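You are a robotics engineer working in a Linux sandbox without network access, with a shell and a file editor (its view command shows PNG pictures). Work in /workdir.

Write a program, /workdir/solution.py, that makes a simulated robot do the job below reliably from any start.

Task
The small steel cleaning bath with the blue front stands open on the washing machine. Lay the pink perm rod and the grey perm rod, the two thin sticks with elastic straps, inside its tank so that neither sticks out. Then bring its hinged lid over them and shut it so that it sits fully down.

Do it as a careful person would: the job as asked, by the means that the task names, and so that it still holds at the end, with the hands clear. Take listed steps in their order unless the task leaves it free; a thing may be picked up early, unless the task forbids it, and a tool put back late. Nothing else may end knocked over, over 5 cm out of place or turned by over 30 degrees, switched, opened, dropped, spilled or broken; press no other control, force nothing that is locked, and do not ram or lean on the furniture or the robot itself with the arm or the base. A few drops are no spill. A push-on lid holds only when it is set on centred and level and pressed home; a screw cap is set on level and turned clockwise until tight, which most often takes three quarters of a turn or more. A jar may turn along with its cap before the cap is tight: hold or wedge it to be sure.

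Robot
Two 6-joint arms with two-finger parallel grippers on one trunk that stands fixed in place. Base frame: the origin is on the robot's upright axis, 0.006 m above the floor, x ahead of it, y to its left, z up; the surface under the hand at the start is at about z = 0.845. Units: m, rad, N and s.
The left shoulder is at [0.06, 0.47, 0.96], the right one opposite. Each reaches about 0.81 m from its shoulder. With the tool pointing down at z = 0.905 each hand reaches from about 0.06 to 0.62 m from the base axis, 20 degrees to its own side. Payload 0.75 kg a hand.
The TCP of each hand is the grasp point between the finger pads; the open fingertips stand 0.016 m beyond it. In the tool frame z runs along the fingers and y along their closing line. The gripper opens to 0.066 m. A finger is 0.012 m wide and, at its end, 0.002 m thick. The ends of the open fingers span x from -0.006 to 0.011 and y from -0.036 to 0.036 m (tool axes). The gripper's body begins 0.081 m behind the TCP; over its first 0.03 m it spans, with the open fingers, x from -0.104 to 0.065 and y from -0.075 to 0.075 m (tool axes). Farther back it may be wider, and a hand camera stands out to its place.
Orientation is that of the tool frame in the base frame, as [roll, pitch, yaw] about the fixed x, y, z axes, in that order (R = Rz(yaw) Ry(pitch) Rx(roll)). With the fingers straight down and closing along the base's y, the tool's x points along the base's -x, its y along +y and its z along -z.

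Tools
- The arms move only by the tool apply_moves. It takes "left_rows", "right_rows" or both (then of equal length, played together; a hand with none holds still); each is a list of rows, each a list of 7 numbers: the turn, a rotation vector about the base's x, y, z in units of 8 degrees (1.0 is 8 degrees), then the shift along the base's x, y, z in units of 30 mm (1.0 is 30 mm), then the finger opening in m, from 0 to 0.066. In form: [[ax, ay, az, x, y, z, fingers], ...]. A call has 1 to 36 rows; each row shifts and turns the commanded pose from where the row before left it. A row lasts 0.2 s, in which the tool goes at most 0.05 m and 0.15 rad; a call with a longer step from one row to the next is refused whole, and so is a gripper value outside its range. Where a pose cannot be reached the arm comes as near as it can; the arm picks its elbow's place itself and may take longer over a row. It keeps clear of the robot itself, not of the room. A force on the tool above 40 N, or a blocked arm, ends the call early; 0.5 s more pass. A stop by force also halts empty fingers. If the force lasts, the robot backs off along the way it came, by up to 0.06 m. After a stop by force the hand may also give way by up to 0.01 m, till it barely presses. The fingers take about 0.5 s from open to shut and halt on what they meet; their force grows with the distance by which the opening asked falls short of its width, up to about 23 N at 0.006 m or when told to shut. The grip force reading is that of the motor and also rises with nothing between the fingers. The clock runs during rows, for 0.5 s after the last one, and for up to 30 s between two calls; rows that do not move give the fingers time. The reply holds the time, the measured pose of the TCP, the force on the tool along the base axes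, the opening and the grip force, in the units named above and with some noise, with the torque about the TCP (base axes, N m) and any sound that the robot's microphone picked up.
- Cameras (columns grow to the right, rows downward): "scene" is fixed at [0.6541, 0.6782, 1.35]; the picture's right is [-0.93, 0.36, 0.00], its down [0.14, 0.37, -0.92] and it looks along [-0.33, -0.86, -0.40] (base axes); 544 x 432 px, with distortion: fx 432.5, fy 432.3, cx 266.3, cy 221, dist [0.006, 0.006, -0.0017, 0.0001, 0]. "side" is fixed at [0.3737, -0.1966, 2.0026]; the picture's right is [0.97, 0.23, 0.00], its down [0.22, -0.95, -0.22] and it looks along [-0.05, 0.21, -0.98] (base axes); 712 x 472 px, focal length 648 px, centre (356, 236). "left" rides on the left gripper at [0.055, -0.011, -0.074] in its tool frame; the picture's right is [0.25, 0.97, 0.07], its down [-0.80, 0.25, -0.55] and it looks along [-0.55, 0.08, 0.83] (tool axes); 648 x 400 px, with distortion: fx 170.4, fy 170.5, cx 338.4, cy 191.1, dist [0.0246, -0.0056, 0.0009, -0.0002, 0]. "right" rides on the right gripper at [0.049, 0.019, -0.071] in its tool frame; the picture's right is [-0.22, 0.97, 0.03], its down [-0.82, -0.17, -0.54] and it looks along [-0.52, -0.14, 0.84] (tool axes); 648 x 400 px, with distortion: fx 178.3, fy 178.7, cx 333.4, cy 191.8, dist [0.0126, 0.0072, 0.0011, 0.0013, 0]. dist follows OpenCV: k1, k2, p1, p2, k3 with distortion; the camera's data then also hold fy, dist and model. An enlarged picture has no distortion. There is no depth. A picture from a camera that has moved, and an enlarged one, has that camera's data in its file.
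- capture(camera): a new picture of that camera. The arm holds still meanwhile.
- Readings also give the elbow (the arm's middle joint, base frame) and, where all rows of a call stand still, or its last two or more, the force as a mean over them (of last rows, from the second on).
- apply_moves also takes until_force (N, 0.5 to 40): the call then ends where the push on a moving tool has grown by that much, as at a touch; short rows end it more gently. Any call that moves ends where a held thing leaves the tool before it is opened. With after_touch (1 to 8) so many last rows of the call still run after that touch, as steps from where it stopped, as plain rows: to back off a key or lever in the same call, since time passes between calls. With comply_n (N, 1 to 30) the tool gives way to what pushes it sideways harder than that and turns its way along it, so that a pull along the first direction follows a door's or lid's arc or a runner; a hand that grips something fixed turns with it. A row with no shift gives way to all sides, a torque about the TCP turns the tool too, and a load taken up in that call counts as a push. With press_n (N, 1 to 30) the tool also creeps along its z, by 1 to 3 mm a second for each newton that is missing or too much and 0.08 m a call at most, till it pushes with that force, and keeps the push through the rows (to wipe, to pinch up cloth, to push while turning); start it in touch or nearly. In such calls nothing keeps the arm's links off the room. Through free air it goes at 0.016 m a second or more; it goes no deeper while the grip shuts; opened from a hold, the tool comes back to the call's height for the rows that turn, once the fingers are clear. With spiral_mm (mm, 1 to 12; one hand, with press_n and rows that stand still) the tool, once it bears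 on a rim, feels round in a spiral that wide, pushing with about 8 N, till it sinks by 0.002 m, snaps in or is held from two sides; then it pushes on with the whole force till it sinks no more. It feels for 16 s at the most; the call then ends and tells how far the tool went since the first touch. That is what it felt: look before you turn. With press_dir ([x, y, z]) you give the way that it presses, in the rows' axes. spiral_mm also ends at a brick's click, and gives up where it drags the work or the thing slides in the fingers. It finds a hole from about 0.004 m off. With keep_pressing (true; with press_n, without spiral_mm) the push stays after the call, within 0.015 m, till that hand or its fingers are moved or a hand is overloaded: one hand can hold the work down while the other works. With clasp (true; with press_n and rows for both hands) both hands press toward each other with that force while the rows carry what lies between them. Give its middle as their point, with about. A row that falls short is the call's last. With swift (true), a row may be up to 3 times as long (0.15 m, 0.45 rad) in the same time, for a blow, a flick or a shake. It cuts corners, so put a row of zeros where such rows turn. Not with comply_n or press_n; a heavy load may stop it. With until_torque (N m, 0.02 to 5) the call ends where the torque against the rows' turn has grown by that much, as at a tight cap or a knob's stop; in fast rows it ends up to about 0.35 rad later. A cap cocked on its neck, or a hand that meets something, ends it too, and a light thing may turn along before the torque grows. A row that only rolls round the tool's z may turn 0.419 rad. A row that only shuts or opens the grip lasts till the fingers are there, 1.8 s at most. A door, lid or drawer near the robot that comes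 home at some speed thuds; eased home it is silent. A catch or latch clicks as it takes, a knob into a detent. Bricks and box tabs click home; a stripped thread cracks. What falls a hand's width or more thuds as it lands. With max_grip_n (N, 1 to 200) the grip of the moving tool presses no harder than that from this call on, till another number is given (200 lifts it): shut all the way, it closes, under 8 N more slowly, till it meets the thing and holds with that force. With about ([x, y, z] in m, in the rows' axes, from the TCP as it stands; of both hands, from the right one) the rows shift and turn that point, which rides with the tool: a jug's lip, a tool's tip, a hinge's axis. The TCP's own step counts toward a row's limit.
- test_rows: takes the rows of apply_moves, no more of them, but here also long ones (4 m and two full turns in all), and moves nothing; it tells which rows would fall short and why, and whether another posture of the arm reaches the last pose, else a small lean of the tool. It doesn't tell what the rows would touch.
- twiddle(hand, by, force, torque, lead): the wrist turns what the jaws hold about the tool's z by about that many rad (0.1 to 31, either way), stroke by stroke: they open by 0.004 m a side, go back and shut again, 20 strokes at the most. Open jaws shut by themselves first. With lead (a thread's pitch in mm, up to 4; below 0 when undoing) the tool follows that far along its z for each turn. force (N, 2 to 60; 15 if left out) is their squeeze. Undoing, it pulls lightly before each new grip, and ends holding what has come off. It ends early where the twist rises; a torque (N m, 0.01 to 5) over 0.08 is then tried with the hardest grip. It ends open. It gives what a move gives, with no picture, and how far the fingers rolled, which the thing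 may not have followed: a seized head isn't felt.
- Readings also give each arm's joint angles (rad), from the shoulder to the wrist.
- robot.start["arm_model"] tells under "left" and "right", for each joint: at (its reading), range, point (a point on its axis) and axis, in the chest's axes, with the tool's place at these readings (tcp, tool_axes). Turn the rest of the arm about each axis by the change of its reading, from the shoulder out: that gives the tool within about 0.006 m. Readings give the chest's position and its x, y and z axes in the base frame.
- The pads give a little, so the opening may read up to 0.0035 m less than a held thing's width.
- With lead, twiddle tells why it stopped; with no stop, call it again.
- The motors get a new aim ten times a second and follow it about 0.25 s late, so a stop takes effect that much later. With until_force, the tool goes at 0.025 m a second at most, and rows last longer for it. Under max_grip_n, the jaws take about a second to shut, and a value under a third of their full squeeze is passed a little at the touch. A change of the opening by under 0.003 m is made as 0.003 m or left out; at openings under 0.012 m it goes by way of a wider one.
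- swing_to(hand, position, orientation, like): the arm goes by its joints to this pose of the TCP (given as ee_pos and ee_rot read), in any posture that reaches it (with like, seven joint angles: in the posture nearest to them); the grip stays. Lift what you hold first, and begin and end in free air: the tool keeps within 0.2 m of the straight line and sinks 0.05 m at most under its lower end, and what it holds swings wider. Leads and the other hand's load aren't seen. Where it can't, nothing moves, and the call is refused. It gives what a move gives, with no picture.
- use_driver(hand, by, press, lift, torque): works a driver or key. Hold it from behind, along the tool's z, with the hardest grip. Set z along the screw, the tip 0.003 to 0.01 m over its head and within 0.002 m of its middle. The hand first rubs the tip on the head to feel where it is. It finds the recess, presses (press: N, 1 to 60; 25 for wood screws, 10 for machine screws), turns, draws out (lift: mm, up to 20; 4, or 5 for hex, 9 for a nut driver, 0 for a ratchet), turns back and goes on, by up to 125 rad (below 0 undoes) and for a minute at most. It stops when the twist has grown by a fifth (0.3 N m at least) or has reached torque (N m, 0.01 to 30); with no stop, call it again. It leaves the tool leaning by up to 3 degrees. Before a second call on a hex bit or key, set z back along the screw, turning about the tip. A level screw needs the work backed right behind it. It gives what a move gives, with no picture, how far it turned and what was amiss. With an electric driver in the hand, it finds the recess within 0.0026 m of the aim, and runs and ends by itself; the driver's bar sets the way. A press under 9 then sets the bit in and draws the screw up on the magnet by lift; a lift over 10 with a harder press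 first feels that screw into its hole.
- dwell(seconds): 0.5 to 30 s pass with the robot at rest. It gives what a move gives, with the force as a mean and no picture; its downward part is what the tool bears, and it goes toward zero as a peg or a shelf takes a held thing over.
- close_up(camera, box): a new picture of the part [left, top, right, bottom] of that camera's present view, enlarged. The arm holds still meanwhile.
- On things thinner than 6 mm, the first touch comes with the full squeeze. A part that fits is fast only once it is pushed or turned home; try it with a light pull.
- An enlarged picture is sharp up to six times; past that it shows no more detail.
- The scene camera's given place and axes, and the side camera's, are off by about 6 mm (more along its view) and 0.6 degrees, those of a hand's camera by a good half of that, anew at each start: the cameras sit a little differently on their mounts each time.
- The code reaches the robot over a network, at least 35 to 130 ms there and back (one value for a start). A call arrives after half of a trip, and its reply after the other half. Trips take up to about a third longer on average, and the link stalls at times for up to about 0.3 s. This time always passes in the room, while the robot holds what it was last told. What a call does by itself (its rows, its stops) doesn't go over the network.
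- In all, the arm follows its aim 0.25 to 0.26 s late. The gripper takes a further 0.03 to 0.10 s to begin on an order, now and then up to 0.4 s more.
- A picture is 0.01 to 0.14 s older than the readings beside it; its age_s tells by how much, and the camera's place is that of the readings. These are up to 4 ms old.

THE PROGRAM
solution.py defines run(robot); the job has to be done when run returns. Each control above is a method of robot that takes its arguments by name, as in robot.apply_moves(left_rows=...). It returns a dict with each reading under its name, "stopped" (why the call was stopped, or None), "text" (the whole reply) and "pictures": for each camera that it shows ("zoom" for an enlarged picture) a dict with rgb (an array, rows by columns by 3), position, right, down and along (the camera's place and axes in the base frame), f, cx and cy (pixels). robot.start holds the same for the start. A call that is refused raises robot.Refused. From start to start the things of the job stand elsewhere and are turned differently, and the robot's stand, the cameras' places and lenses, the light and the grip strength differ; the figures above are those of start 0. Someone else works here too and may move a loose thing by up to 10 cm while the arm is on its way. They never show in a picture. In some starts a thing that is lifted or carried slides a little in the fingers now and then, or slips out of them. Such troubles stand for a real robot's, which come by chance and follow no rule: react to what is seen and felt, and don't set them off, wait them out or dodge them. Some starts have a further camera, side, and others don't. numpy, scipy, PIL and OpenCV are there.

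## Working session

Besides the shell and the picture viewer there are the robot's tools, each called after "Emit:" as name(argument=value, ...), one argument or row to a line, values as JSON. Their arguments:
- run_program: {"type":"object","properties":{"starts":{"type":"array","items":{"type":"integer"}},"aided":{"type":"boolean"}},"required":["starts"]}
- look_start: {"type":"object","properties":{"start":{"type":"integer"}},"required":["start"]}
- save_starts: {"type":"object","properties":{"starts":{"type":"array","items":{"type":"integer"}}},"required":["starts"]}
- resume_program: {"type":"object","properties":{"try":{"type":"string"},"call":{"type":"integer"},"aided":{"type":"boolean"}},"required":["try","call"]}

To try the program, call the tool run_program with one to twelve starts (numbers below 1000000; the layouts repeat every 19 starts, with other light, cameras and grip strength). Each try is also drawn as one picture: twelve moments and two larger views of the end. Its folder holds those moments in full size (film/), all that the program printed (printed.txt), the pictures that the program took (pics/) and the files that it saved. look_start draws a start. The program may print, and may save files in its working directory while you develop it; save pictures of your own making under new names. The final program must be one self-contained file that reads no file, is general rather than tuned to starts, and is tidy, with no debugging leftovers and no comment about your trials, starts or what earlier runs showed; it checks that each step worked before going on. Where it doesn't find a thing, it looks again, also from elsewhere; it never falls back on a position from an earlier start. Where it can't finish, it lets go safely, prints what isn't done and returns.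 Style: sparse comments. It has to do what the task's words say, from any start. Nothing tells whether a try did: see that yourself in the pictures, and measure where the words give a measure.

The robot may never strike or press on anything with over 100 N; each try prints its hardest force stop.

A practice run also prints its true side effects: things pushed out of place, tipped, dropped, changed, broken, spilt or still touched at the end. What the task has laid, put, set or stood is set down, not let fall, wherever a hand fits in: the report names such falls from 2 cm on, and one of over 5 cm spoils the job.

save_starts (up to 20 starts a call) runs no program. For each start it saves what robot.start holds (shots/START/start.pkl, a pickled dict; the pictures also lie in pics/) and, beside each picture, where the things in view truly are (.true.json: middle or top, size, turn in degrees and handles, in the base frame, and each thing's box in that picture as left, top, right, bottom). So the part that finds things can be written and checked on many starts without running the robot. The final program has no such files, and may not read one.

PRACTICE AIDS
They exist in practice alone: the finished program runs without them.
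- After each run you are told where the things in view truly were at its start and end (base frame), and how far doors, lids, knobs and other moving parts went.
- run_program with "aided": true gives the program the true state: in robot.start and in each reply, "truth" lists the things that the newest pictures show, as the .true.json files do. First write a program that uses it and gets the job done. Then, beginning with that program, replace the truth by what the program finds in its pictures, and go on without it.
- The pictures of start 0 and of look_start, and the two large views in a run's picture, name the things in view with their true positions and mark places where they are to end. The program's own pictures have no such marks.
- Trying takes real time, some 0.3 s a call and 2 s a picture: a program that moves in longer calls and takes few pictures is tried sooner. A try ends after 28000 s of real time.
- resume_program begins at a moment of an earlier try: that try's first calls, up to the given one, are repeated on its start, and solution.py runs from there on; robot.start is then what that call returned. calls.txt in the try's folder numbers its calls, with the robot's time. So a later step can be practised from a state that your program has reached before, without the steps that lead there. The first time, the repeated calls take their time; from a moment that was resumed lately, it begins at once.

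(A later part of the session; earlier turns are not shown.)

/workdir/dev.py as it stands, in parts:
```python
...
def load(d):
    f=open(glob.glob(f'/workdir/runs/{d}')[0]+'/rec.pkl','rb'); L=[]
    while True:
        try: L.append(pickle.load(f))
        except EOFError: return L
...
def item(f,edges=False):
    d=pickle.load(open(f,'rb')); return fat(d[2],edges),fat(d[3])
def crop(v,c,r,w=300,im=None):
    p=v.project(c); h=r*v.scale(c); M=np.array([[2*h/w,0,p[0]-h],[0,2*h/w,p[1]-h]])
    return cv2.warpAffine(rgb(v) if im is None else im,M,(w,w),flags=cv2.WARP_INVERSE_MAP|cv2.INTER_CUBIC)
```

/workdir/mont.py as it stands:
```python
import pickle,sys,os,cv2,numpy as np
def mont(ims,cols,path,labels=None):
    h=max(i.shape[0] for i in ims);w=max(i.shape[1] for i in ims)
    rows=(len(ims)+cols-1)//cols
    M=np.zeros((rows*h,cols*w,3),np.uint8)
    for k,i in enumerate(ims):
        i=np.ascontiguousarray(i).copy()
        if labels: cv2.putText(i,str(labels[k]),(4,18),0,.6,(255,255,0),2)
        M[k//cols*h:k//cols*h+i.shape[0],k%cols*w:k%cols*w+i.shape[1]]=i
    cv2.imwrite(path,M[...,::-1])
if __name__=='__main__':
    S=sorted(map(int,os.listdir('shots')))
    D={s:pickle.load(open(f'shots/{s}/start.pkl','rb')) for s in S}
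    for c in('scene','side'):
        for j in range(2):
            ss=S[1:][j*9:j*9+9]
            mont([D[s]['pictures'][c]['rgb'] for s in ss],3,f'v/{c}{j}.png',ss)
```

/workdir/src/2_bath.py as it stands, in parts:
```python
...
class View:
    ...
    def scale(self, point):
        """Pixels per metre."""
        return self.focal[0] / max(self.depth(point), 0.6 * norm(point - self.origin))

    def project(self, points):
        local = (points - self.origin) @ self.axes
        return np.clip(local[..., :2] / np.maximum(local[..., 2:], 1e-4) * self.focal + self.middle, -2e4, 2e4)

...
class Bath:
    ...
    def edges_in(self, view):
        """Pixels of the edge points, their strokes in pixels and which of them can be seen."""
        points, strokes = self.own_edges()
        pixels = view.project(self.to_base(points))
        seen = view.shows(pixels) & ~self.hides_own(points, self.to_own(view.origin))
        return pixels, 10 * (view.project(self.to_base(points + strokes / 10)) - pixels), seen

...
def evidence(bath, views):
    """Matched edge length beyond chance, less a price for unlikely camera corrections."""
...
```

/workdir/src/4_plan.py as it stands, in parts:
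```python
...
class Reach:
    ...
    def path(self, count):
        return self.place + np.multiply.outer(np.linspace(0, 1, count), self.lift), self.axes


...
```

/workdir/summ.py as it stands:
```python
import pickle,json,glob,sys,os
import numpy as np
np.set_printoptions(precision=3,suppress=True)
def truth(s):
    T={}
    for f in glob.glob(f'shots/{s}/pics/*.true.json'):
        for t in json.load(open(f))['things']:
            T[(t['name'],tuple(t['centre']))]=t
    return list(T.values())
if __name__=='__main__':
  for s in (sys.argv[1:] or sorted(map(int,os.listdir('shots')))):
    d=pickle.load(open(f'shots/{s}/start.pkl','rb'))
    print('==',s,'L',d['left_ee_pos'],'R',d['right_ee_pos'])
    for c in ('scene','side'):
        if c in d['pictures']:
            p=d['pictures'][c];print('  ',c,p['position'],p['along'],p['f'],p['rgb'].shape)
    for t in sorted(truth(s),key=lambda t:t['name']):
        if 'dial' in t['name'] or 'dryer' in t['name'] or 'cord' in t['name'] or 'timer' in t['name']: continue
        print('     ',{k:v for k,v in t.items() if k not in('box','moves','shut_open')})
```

Emit:
run_program(
  starts=[3,0,6,7,11,15],
)

```text
start 3: the program ran to its end; ended at 843 s after 397 calls; force stops 0; side effects: none; picture: runs/011_start3/film.png
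truly, at the start (base frame, m): perm rod middle [0.433, 0.162, 0.86], turned 170.0 degrees; ultrasonic bath middle [0.517, 0.036, 0.914], turned 14.0 degrees; perm rod middle [0.567, -0.264, 0.86], turned 42.0 degrees; ultrasonic bath lid middle [0.5, 0.101, 1.051], turned to 92.5 degrees (shut 0.0, open 100.0); tumble dryer water tank middle [0.398, -0.499, 0.771], slid to 0.0 (shut 0.0, open 0.2); tumble dryer program dial middle [0.334, -0.689, 0.779], turned to -0.0 degrees (shut 0.0, open 315.0)
truly, at the end (base frame, m): perm rod middle [0.517, 0.065, 0.945], turned -154.0 degrees; ultrasonic bath middle [0.517, 0.036, 0.914], turned 14.0 degrees; ultrasonic bath lid middle [0.518, 0.032, 0.979], turned to -0.0 degrees (shut 0.0, open 100.0)
truly, parts that move: ultrasonic bath lid turns from 0 (shut) to 100 (open) degrees: 92.5 at the start, -0 to 92.5 on the way, -0 at the end; tumble dryer water tank slides from 0 (shut) to 200 (open) mm: 0 at the start, 0 to 0 on the way, 0 at the end; tumble dryer program dial turns from 0 (shut) to 315 (open) degrees: -0 at the start, -0 to -0 on the way, -0 at the end; ultrasonic bath timer turns from 0 (shut) to 240 (open) degrees: 0 at the start, 0 to 0 on the way, 0 at the end; washer soap drawer slides from 0 (shut) to 200 (open) mm: 0 at the start, 0 to 0 on the way, 0 at the end; washer program dial turns from 0 (shut) to 315 (open) degrees: -0 at the start, -0 to -0 on the way, -0 at the end; washer power button slides from 0 (shut) to 2 (open) mm: -0 at the start, -0 to -0 on the way, -0 at the end; washer start button slides from 0 (shut) to 2 (open) mm: -0 at the start, -0 to -0 on the way, -0 at the end
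Setback: the bath is not where it was
Setback: the bath is not where it was
Setback: the bath is not where it was
Setback: the bath is not where it was
Setback: the bath is not where it was
Setback: the bath is not where it was
Setback: the bath is not where it was
Not done: the lid is not fully shut.

start 0: the program ran to its end; ended at 867 s after 431 calls; force stops 0; side effects: none; picture: runs/011_start0/film.png
truly, at the start (base frame, m): perm rod middle [0.536, 0.158, 0.852], turned 132.0 degrees; ultrasonic bath middle [0.374, 0.015, 0.906], turned 73.0 degrees; perm rod middle [0.577, -0.134, 0.852], turned -84.0 degrees; ultrasonic bath lid middle [0.303, 0.036, 1.042], turned to 97.7 degrees (shut 0.0, open 100.0); ultrasonic bath cord middle [0.276, 0.156, 0.863]; ultrasonic bath plug middle [0.371, 0.147, 0.864], turned -96.0 degrees; ultrasonic bath timer middle [0.461, 0.041, 0.899], turned to 0.0 degrees (shut 0.0, open 240.0); tumble dryer water tank middle [0.309, -0.381, 0.763], slid to 0.0 (shut 0.0, open 0.2); tumble dryer program dial middle [0.21, -0.556, 0.771], turned to -0.0 degrees (shut 0.0, open 315.0); washer program dial middle [0.288, 0.079, 0.771], turned to -0.0 degrees (shut 0.0, open 315.0)
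truly, at the end (base frame, m): perm rod middle [0.378, 0.013, 0.936], turned 15.0 degrees; ultrasonic bath middle [0.374, 0.015, 0.906], turned 73.0 degrees; perm rod middle [0.394, 0.061, 0.936], turned 153.0 degrees; ultrasonic bath lid middle [0.378, 0.014, 0.971], turned to -0.0 degrees (shut 0.0, open 100.0)
truly, parts that move: ultrasonic bath lid turns from 0 (shut) to 100 (open) degrees: 97.7 at the start, -0 to 97.7 on the way, -0 at the end; ultrasonic bath timer turns from 0 (shut) to 240 (open) degrees: 0 at the start, 0 to 0 on the way, 0 at the end; tumble dryer water tank slides from 0 (shut) to 200 (open) mm: 0 at the start, 0 to 0 on the way, 0 at the end; tumble dryer program dial turns from 0 (shut) to 315 (open) degrees: -0 at the start, -0 to -0 on the way, -0 at the end; washer program dial turns from 0 (shut) to 315 (open) degrees: -0 at the start, -0 to -0 on the way, -0 at the end; washer soap drawer slides from 0 (shut) to 200 (open) mm: 0 at the start, 0 to 0 on the way, 0 at the end
Setback: the right hand does not see the bath where it should be
Setback: the right hand does not see the bath where it should be
Setback: the right hand does not see the bath where it should be
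Not done: the lid is not fully shut.

start 6: the program ran to its end; ended at 986 s after 485 calls; force stops 0; side effects: none; picture: runs/011_start6/film.png
truly, at the start (base frame, m): perm rod middle [0.46, 0.25, 0.863], turned -81.0 degrees; ultrasonic bath middle [0.387, 0.02, 0.917], turned -133.0 degrees; perm rod middle [0.394, -0.228, 0.863], turned -1.0 degrees; ultrasonic bath lid middle [0.443, -0.033, 1.053], turned to 100.0 degrees (shut 0.0, open 100.0); ultrasonic bath timer middle [0.298, 0.036, 0.911], turned to 0.0 degrees (shut 0.0, open 240.0); ultrasonic bath cord middle [0.491, -0.148, 0.872]; washer power button middle [0.272, -0.12, 0.766], slid to -0.0 (shut 0.0, open 0.002); washer start button middle [0.272, -0.225, 0.766], slid to -0.0 (shut 0.0, open 0.002); washer program dial middle [0.263, 0.035, 0.782], turned to -0.0 degrees (shut 0.0, open 315.0)
truly, at the end (base frame, m): perm rod middle [0.419, 0.022, 0.946], turned -129.0 degrees; ultrasonic bath middle [0.387, 0.02, 0.917], turned -133.0 degrees; perm rod middle [0.385, 0.024, 0.952], turned 158.0 degrees; ultrasonic bath lid middle [0.384, 0.023, 0.982], turned to -0.0 degrees (shut 0.0, open 100.0)
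truly, parts that move: ultrasonic bath lid turns from 0 (shut) to 100 (open) degrees: 100 at the start, -0 to 100 on the way, -0 at the end; ultrasonic bath timer turns from 0 (shut) to 240 (open) degrees: 0 at the start, 0 to 0 on the way, 0 at the end; washer power button slides from 0 (shut) to 2 (open) mm: -0 at the start, -0 to -0 on the way, -0 at the end; washer start button slides from 0 (shut) to 2 (open) mm: -0 at the start, -0 to -0 on the way, -0 at the end; washer program dial turns from 0 (shut) to 315 (open) degrees: -0 at the start, -0 to -0 on the way, -0 at the end; washer soap drawer slides from 0 (shut) to 200 (open) mm: 0 at the start, 0 to 0 on the way, 0 at the end; tumble dryer water tank slides from 0 (shut) to 200 (open) mm: 0 at the start, 0 to 0 on the way, 0 at the end; tumble dryer program dial turns from 0 (shut) to 315 (open) degrees: -0 at the start, -0 to -0 on the way, -0 at the end
Not done: the lid is not fully shut.

start 7: the program ran to its end; ended at 989 s after 503 calls; force stops 1, the hardest at 40 N; side effects: none; picture: runs/011_start7/film.png
truly, at the start (base frame, m): perm rod middle [0.369, -0.193, 0.855], turned -125.0 degrees; ultrasonic bath middle [0.488, 0.043, 0.909], turned -99.0 degrees; perm rod middle [0.32, 0.171, 0.855], turned 9.0 degrees; ultrasonic bath lid middle [0.556, 0.032, 1.046], turned to 93.0 degrees (shut 0.0, open 100.0); ultrasonic bath timer middle [0.406, 0.005, 0.903], turned to 0.0 degrees (shut 0.0, open 240.0); tumble dryer water tank middle [0.344, -0.44, 0.766], slid to 0.0 (shut 0.0, open 0.2); tumble dryer program dial middle [0.264, -0.625, 0.774], turned to -0.0 degrees (shut 0.0, open 315.0); washer program dial middle [0.274, 0.015, 0.774], turned to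 -0.0 degrees (shut 0.0, open 315.0); washer soap drawer middle [0.363, 0.197, 0.767], slid to 0.0 (shut 0.0, open 0.2)
truly, at the end (base frame, m): perm rod middle [0.488, 0.047, 0.939], turned 18.0 degrees; ultrasonic bath middle [0.488, 0.043, 0.909], turned -99.0 degrees; perm rod middle [0.48, -0.003, 0.94], turned -23.0 degrees; ultrasonic bath lid middle [0.485, 0.043, 0.974], turned to -0.0 degrees (shut 0.0, open 100.0)
truly, parts that move: ultrasonic bath lid turns from 0 (shut) to 100 (open) degrees: 93 at the start, -0 to 93 on the way, -0 at the end; ultrasonic bath timer turns from 0 (shut) to 240 (open) degrees: 0 at the start, 0 to 0 on the way, 0 at the end; tumble dryer water tank slides from 0 (shut) to 200 (open) mm: 0 at the start, 0 to 0 on the way, 0 at the end; tumble dryer program dial turns from 0 (shut) to 315 (open) degrees: -0 at the start, -0 to -0 on the way, -0 at the end; washer program dial turns from 0 (shut) to 315 (open) degrees: -0 at the start, -0 to -0 on the way, -0 at the end; washer soap drawer slides from 0 (shut) to 200 (open) mm: 0 at the start, 0 to 0 on the way, 0 at the end; washer power button slides from 0 (shut) to 2 (open) mm: -0 at the start, -0 to -0 on the way, -0 at the end; washer start button slides from 0 (shut) to 2 (open) mm: -0 at the start, -0 to -0 on the way, -0 at the end
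Setback: the right arm was stopped: stopped in row 4 (right hand): the force on the tool passed its limit at 40 N (the readings are from after the stop); the commanded pose is now the measured one
Not done: the lid is not fully shut.

start 11: the program ran to its end; ended at 467 s after 212 calls; force stops 0; side effects: none; picture: runs/011_start11/film.png
truly, at the start (base frame, m): perm rod middle [0.366, 0.275, 0.853], turned 167.0 degrees; ultrasonic bath middle [0.51, -0.07, 0.906], turned -139.0 degrees; perm rod middle [0.429, -0.234, 0.853], turned 23.0 degrees; ultrasonic bath lid middle [0.561, -0.128, 1.042], turned to 100.0 degrees (shut 0.0, open 100.0); ultrasonic bath timer middle [0.423, -0.046, 0.9], turned to 0.0 degrees (shut 0.0, open 240.0); ultrasonic bath cord middle [0.579, -0.192, 0.864]; washer power button middle [0.322, -0.147, 0.756], slid to -0.0 (shut 0.0, open 0.002); washer start button middle [0.328, -0.252, 0.756], slid to -0.0 (shut 0.0, open 0.002)
truly, at the end (base frame, m): perm rod middle [0.509, -0.076, 0.937], turned -84.0 degrees; ultrasonic bath middle [0.51, -0.07, 0.906], turned -139.0 degrees; perm rod middle [0.537, -0.049, 0.937], turned 93.0 degrees; ultrasonic bath lid middle [0.508, -0.067, 0.972], turned to -0.0 degrees (shut 0.0, open 100.0)
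truly, parts that move: ultrasonic bath lid turns from 0 (shut) to 100 (open) degrees: 100 at the start, -0 to 100 on the way, -0 at the end; ultrasonic bath timer turns from 0 (shut) to 240 (open) degrees: 0 at the start, 0 to 0 on the way, 0 at the end; washer power button slides from 0 (shut) to 2 (open) mm: -0 at the start, -0 to -0 on the way, -0 at the end; washer start button slides from 0 (shut) to 2 (open) mm: -0 at the start, -0 to -0 on the way, -0 at the end; washer soap drawer slides from 0 (shut) to 200 (open) mm: 0 at the start, 0 to 0 on the way, 0 at the end; washer program dial turns from 0 (shut) to 315 (open) degrees: -0 at the start, -0 to -0 on the way, -0 at the end; washer door turns from 0 (shut) to 130 (open) degrees: 0 at the start, 0 to 0 on the way, 0 at the end; tumble dryer water tank slides from 0 (shut) to 200 (open) mm: 0 at the start, 0 to 0 on the way, 0 at the end
Both rods lie in the tank and the lid is shut.

start 15: the program ran to its end; ended at 448 s after 206 calls; force stops 0; side effects: none; picture: runs/011_start15/film.png
truly, at the start (base frame, m): perm rod middle [0.4, 0.298, 0.851], turned -107.0 degrees; ultrasonic bath middle [0.426, 0.113, 0.905], turned 97.0 degrees; perm rod middle [0.412, -0.138, 0.851], turned -88.0 degrees; ultrasonic bath lid middle [0.35, 0.105, 1.041], turned to 100.0 degrees (shut 0.0, open 100.0); ultrasonic bath cord middle [0.289, 0.205, 0.855]; ultrasonic bath plug middle [0.385, 0.228, 0.863], turned -85.0 degrees; tumble dryer program dial middle [0.317, -0.595, 0.77], turned to -0.0 degrees (shut 0.0, open 315.0); tumble dryer water tank middle [0.382, -0.405, 0.762], slid to 0.0 (shut 0.0, open 0.2); washer soap drawer middle [0.349, 0.232, 0.763], slid to 0.0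 (shut 0.0, open 0.2); washer program dial middle [0.276, 0.044, 0.77], turned to -0.0 degrees (shut 0.0, open 315.0)
truly, at the end (base frame, m): perm rod middle [0.431, 0.105, 0.936], turned -147.0 degrees; ultrasonic bath middle [0.426, 0.113, 0.905], turned 97.0 degrees; perm rod middle [0.427, 0.132, 0.936], turned -147.0 degrees; ultrasonic bath lid middle [0.43, 0.114, 0.97], turned to -0.0 degrees (shut 0.0, open 100.0)
truly, parts that move: ultrasonic bath lid turns from 0 (shut) to 100 (open) degrees: 100 at the start, -0 to 100 on the way, -0 at the end; tumble dryer program dial turns from 0 (shut) to 315 (open) degrees: -0 at the start, -0 to -0 on the way, -0 at the end; tumble dryer water tank slides from 0 (shut) to 200 (open) mm: 0 at the start, 0 to 0 on the way, 0 at the end; washer soap drawer slides from 0 (shut) to 200 (open) mm: 0 at the start, 0 to 0 on the way, 0 at the end; washer program dial turns from 0 (shut) to 315 (open) degrees: -0 at the start, -0 to -0 on the way, -0 at the end; washer power button slides from 0 (shut) to 2 (open) mm: -0 at the start, -0 to -0 on the way, -0 at the end; washer start button slides from 0 (shut) to 2 (open) mm: -0 at the start, -0 to -0 on the way, -0 at the end; washer door turns from 0 (shut) to 130 (open) degrees: 0 at the start, 0 to 0 on the way, 0 at the end
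Both rods lie in the tank and the lid is shut.
```

```bash
cd /workdir && for s in 3 0 6 7 11 15; do echo "== $s"; grep -E "^ *[0-9]+ +[0-9]+s (bath|follow|lid left|track|SETBACK)" runs/011_start$s/log.txt | cut -c1-110 | head -12; done
```

```text
== 3
  4  13s bath <bath [0.524 0.019 0.854] 14.2 lid 93.9> ((0.7282 3.503) (0.659 2.695))
135 392s track <bath [0.524 0.019 0.854] 14.4 lid 92.8> 0.523 0.5326
175 509s track <bath [0.524 0.018 0.854] 14.2 lid 41.4> 0.4786 0.4748
177 512s follow <bath [0.524 0.019 0.854] 14.0 lid 36.5>
182 535s track <bath [0.522 0.017 0.854] 14.1 lid 41.7> 0.2402 0.2276
194 560s lid left 0.01664
201 577s track <bath [0.526 0.018 0.854] 14.4 lid -4.8> 0.4783 0.4432
203 579s follow <bath [0.524 0.019 0.854] 14.2 lid 10.2>
208 603s track <bath [0.526 0.018 0.854] 14.2 lid -4.8> 0.4126 0.2492
208 603s SETBACK the bath is not where it was
215 620s track <bath [0.524 0.018 0.854] 14.4 lid 49.0> 0.3242 0.2551
217 622s follow <bath [0.524 0.019 0.854] 14.3 lid 8.7>
== 0
  4  15s bath <bath [0.375 0.013 0.843] 73.3 lid 98.1> ((0.6794 2.791) (0.7992 3.506))
125 359s follow <bath [0.375 0.013 0.843] 73.2 lid 41.8>
146 423s lid left -0.009263
153 440s track <bath [0.372 0.014 0.843] 72.9 lid 1.8> 0.3671 0.2601
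155 442s follow <bath [0.375 0.013 0.843] 73.0 lid 9.2>
161 469s track <bath [0.371 0.013 0.843] 72.3 lid 1.7> 0.1892 0.1003
172 485s lid left 0.0004854
179 503s track <bath [0.372 0.015 0.843] 73.1 lid 0.7> 0.3741 0.2764
181 506s follow <bath [0.375 0.013 0.843] 72.9 lid 8.9>
186 529s track <bath [0.372 0.012 0.843] 72.1 lid 4.2> 0.09676 0.0863
199 550s lid left 0.003412
206 566s track <bath [0.372 0.015 0.843] 72.9 lid 0.6> 0.3624 0.2696
== 6
  4  16s bath <bath [0.393 0.021 0.848] -134.2 lid 97.2> ((0.5768 1.148) (0.768 3.329))
134 448s follow <bath [0.393 0.021 0.849] -134.1 lid 42.8>
151 501s lid left 0.008028
160 518s follow <bath [0.394 0.021 0.849] -134.0 lid 1.9>
166 546s track <bath [0.394 0.021 0.849] -133.7 lid 2.5> 0.231 0.2282
179 568s lid left 0.001116
188 590s follow <bath [0.394 0.021 0.849] -134.1 lid 1.8>
194 620s track <bath [0.394 0.022 0.849] -133.9 lid 3.4> 0.2094 0.2093
205 639s lid left -2.383e-05
214 659s follow <bath [0.394 0.021 0.849] -134.0 lid 1.8>
231 705s lid left -0.0003573
240 726s follow <bath [0.394 0.021 0.849] -134.0 lid 1.8>
== 7
  4  14s bath <bath [0.494 0.049 0.849] -99.4 lid 93.5> ((0.6452 2.419) (0.7406 3.516))
 33 128s SETBACK the right arm was stopped: stopped in row 4 (right hand): the force on the tool passed its li
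 42 141s follow <bath [0.494 0.049 0.849] -99.2 lid 93.9>
 73 224s track <bath [0.494 0.049 0.849] -99.4 lid 93.3> 0.4048 0.4562
161 464s track <bath [0.494 0.048 0.849] -99.1 lid 37.9> 0.9999 0.6084
165 472s follow <bath [0.494 0.048 0.849] -99.2 lid 37.4>
185 523s lid left -0.002349
194 541s follow <bath [0.494 0.048 0.849] -99.3 lid 9.5>
199 564s track <bath [0.495 0.048 0.849] -99.5 lid 5.1> 0.3998 0.3934
211 582s lid left -0.002855
220 599s follow <bath [0.494 0.048 0.85 ] -99.3 lid 9.6>
225 625s track <bath [0.495 0.048 0.849] -99.4 lid 8.1> 0.4145 0.3872
== 11
  4  15s bath <bath [ 0.517 -0.088  0.836] -139.1 lid 97.9> ((0.7017 3.38) (0.7497 3.286))
182 537s follow <bath [ 0.517 -0.087  0.837] -139.1 lid 48.7>
201 590s lid left -0.002093
208 608s track <bath [ 0.517 -0.089  0.837] -138.8 lid 4.4> 0.5914 0.3763
212 617s follow <bath [ 0.517 -0.088  0.837] -139.2 lid 1.3>
== 15
  4  14s bath <bath [0.421 0.103 0.845] 96.5 lid 99.7> ((0.7085 2.445) (0.6771 2.727))
178 547s follow <bath [0.421 0.104 0.845] 96.7 lid 41.2>
197 599s lid left 0.001724
204 618s track <bath [0.424 0.104 0.845] 97.4 lid 2.9> 0.4387 0.5049
206 620s follow <bath [0.422 0.104 0.845] 96.7 lid 0.1>
```

```bash
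cd /workdir && cat > exp/e_lid.py <<'E'
import sys; sys.path.insert(0,'/workdir')
from dev import *
os.makedirs('lidset',exist_ok=True)
for r in sorted(os.listdir('runs')):
    if not os.path.exists(f'runs/{r}/dump.pkl') or r<sys.argv[1]: continue
    f=open(f'runs/{r}/dump.pkl','rb'); k=0
    while True:
        try: d=pickle.load(f)
        except (EOFError,pickle.UnpicklingError): break
        if d[0]=='measure_lid':
            lid=d[3]['lid'] if isinstance(d[3],dict) else d[3]
            k+= lid<.3
            if k<3: pickle.dump(d,open(f'lidset/{r}_{d[1]}.pkl','wb')); print(r,d[1],round(np.degrees(lid),1),end='; ')
E
python exp/e_lid.py 009; python - <<'E'
from dev import *
I=[];Lb=[]
for f in ['011_start3_203','011_start0_155','011_start7_194','011_start6_160']:
    (b,vs),r=item(f'lidset/{f}.pkl',True)
    for v in vs: I.append(crop(v,b.top-.02*Z,.13,400)); Lb.append(f[9:]+v.name)
mont(I,4,'v/a.png',Lb)
E
```

```text
Traceback (most recent call last):
  File "/workdir/exp/e_lid.py", line 12, in <module>
    k+= lid<.3
        ^^^^^^
TypeError: '<' not supported between instances of 'list' and 'float'
Traceback (most recent call last):
  File "<stdin>", line 4, in <module>
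  File "/workdir/dev.py", line 50, in item
    d=pickle.load(open(f,'rb')); return fat(d[2],edges),fat(d[3])
                  ~~~~^^^^^^^^
FileNotFoundError: [Errno 2] No such file or directory: 'lidset/011_start3_203.pkl'
```

View /workdir/v/a.png

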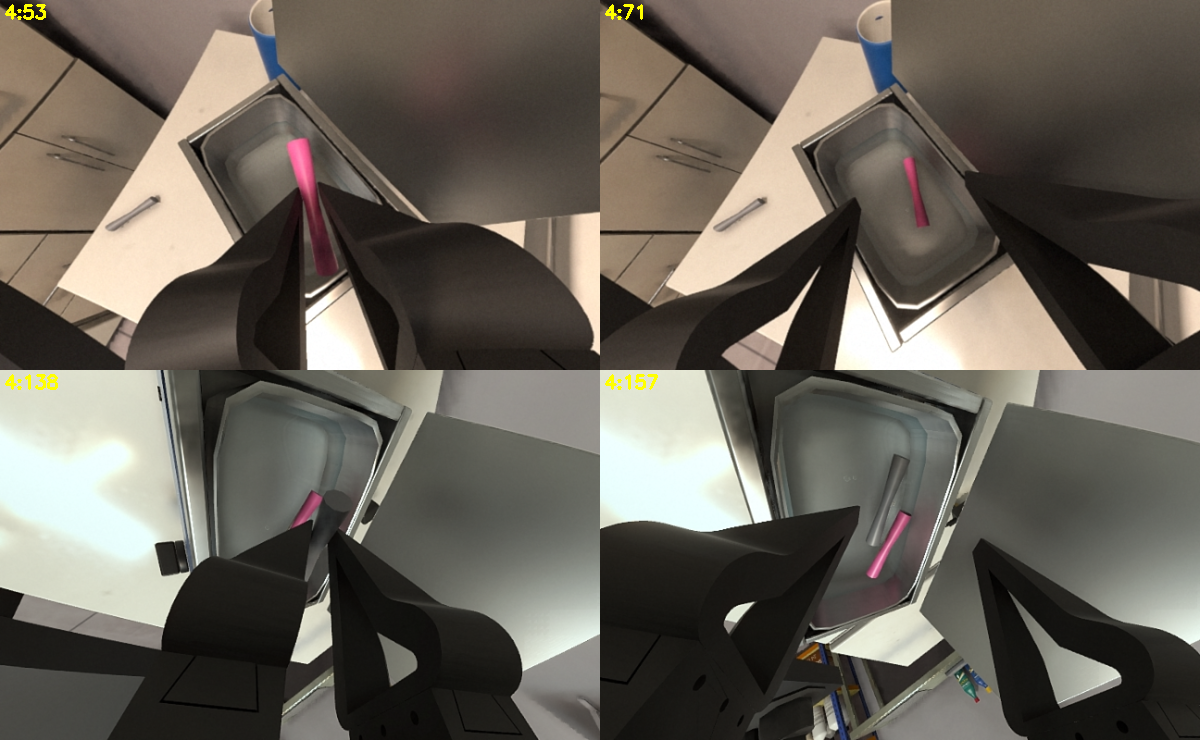

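```bash
cd /workdir && rm v/a.png; sed -i "s/        if d\[0\]=='measure_lid':/        if d[0]=='measure_lid' and isinstance(d[3],dict) and (len(d[2][1])>1 or len(sys.argv)>2):/" exp/e_lid.py; python exp/e_lid.py 010; python - <<'E'
from dev import *
I=[];Lb=[]
for f in ['011_start3_203','011_start0_155','011_start7_194','011_start6_160']:
    (b,vs),r=item(f'lidset/{f}.pkl',True)
    for v in vs: I.append(crop(v,b.top-.02*Z,.13,400)); Lb.append(f[9:]+v.name)
mont(I,4,'v/a.png',Lb)
E
```

```text
010_start3 63 88.0; 010_start3 75 0.0; 010_start3 92 5.0; 010_start4 101 99.1; 010_start4 176 99.0; 010_start4 197 52.3; 010_start4 226 0.8; 011_start0 125 41.8; 011_start0 155 9.2; 011_start0 181 8.9; 011_start11 182 48.7; 011_start11 210 0.9; 011_start11 210 0.9; 011_start15 178 41.2; 011_start15 206 0.1; 011_start3 177 36.5; 011_start3 203 10.2; 011_start3 217 8.7; 011_start6 134 42.8; 011_start6 160 1.9; 011_start6 188 1.8; 011_start7 42 93.9; 011_start7 163 37.8; 011_start7 163 37.8; 011_start7 163 37.8; 011_start7 165 37.4; 011_start7 194 9.5; 011_start7 220 9.6; 
```

View /workdir/v/a.png

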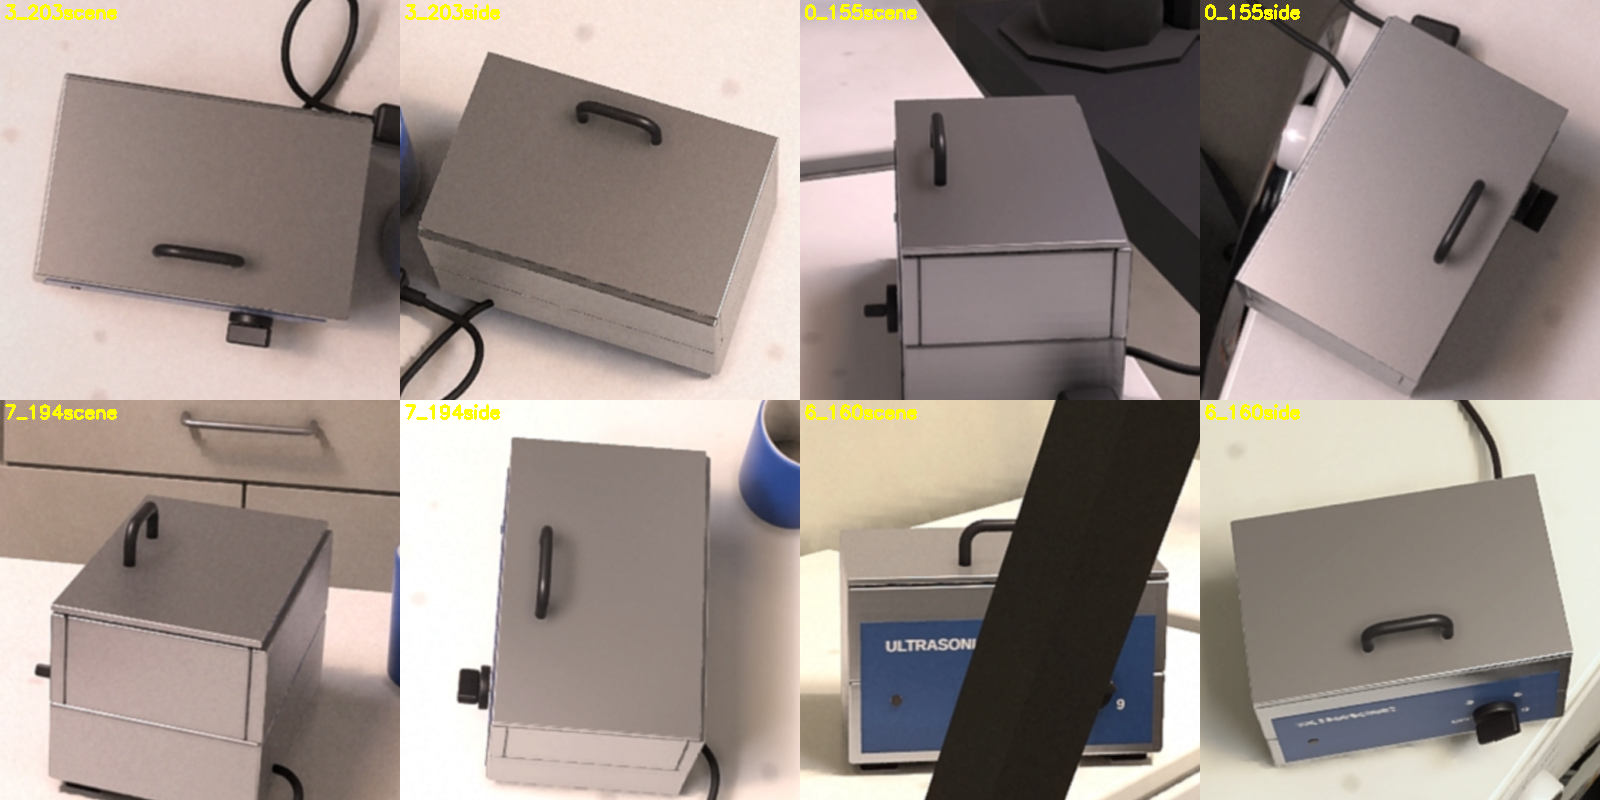

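```bash
cd /workdir && cat >> dev.py <<'E'
def cropb(v,b,c,r,w=400):
    im=crop(v,c,r,w).copy(); p=v.project(c); h=r*v.scale(c); P,S,seen=b.edges_in(v)
    for q,s in zip((P-p+h)*w/2/h,seen):
        if s: cv2.circle(im,tuple(np.rint(q).astype(int)),1,(0,255,0),-1)
    return im
E
python - <<'E'
from dev import *
I=[];Lb=[]
for f in ['011_start0_155','011_start7_194','011_start7_165']:
    (b,vs),r=item(f'lidset/{f}.pkl',True)
    if b.lid>.3: b=r
    print([(a,round(evidence(replace(b,lid=np.radians(a)),vs),2)) for a in (-3,-1.5,0,1.5,3,6,9,12)])
    for v in vs: I.append(cropb(v,b,b.top,.125,530)); Lb.append(f[9:]+v.name)
mont(I[::2]+I[1::2],3,'v/a.png',Lb[::2]+Lb[1::2])
E
```

```text
[(-3, np.float64(0.85)), (-1.5, np.float64(0.92)), (0, np.float64(0.95)), (1.5, np.float64(1.0)), (3, np.float64(0.98)), (6, np.float64(0.94)), (9, np.float64(0.91)), (12, np.float64(0.91))]
[(-3, np.float64(0.67)), (-1.5, np.float64(0.96)), (0, np.float64(1.01)), (1.5, np.float64(1.01)), (3, np.float64(0.96)), (6, np.float64(0.84)), (9, np.float64(0.94)), (12, np.float64(1.15))]
[(-3, np.float64(0.95)), (-1.5, np.float64(0.66)), (0, np.float64(0.66)), (1.5, np.float64(0.67)), (3, np.float64(0.69)), (6, np.float64(0.64)), (9, np.float64(0.76)), (12, np.float64(1.07))]
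```

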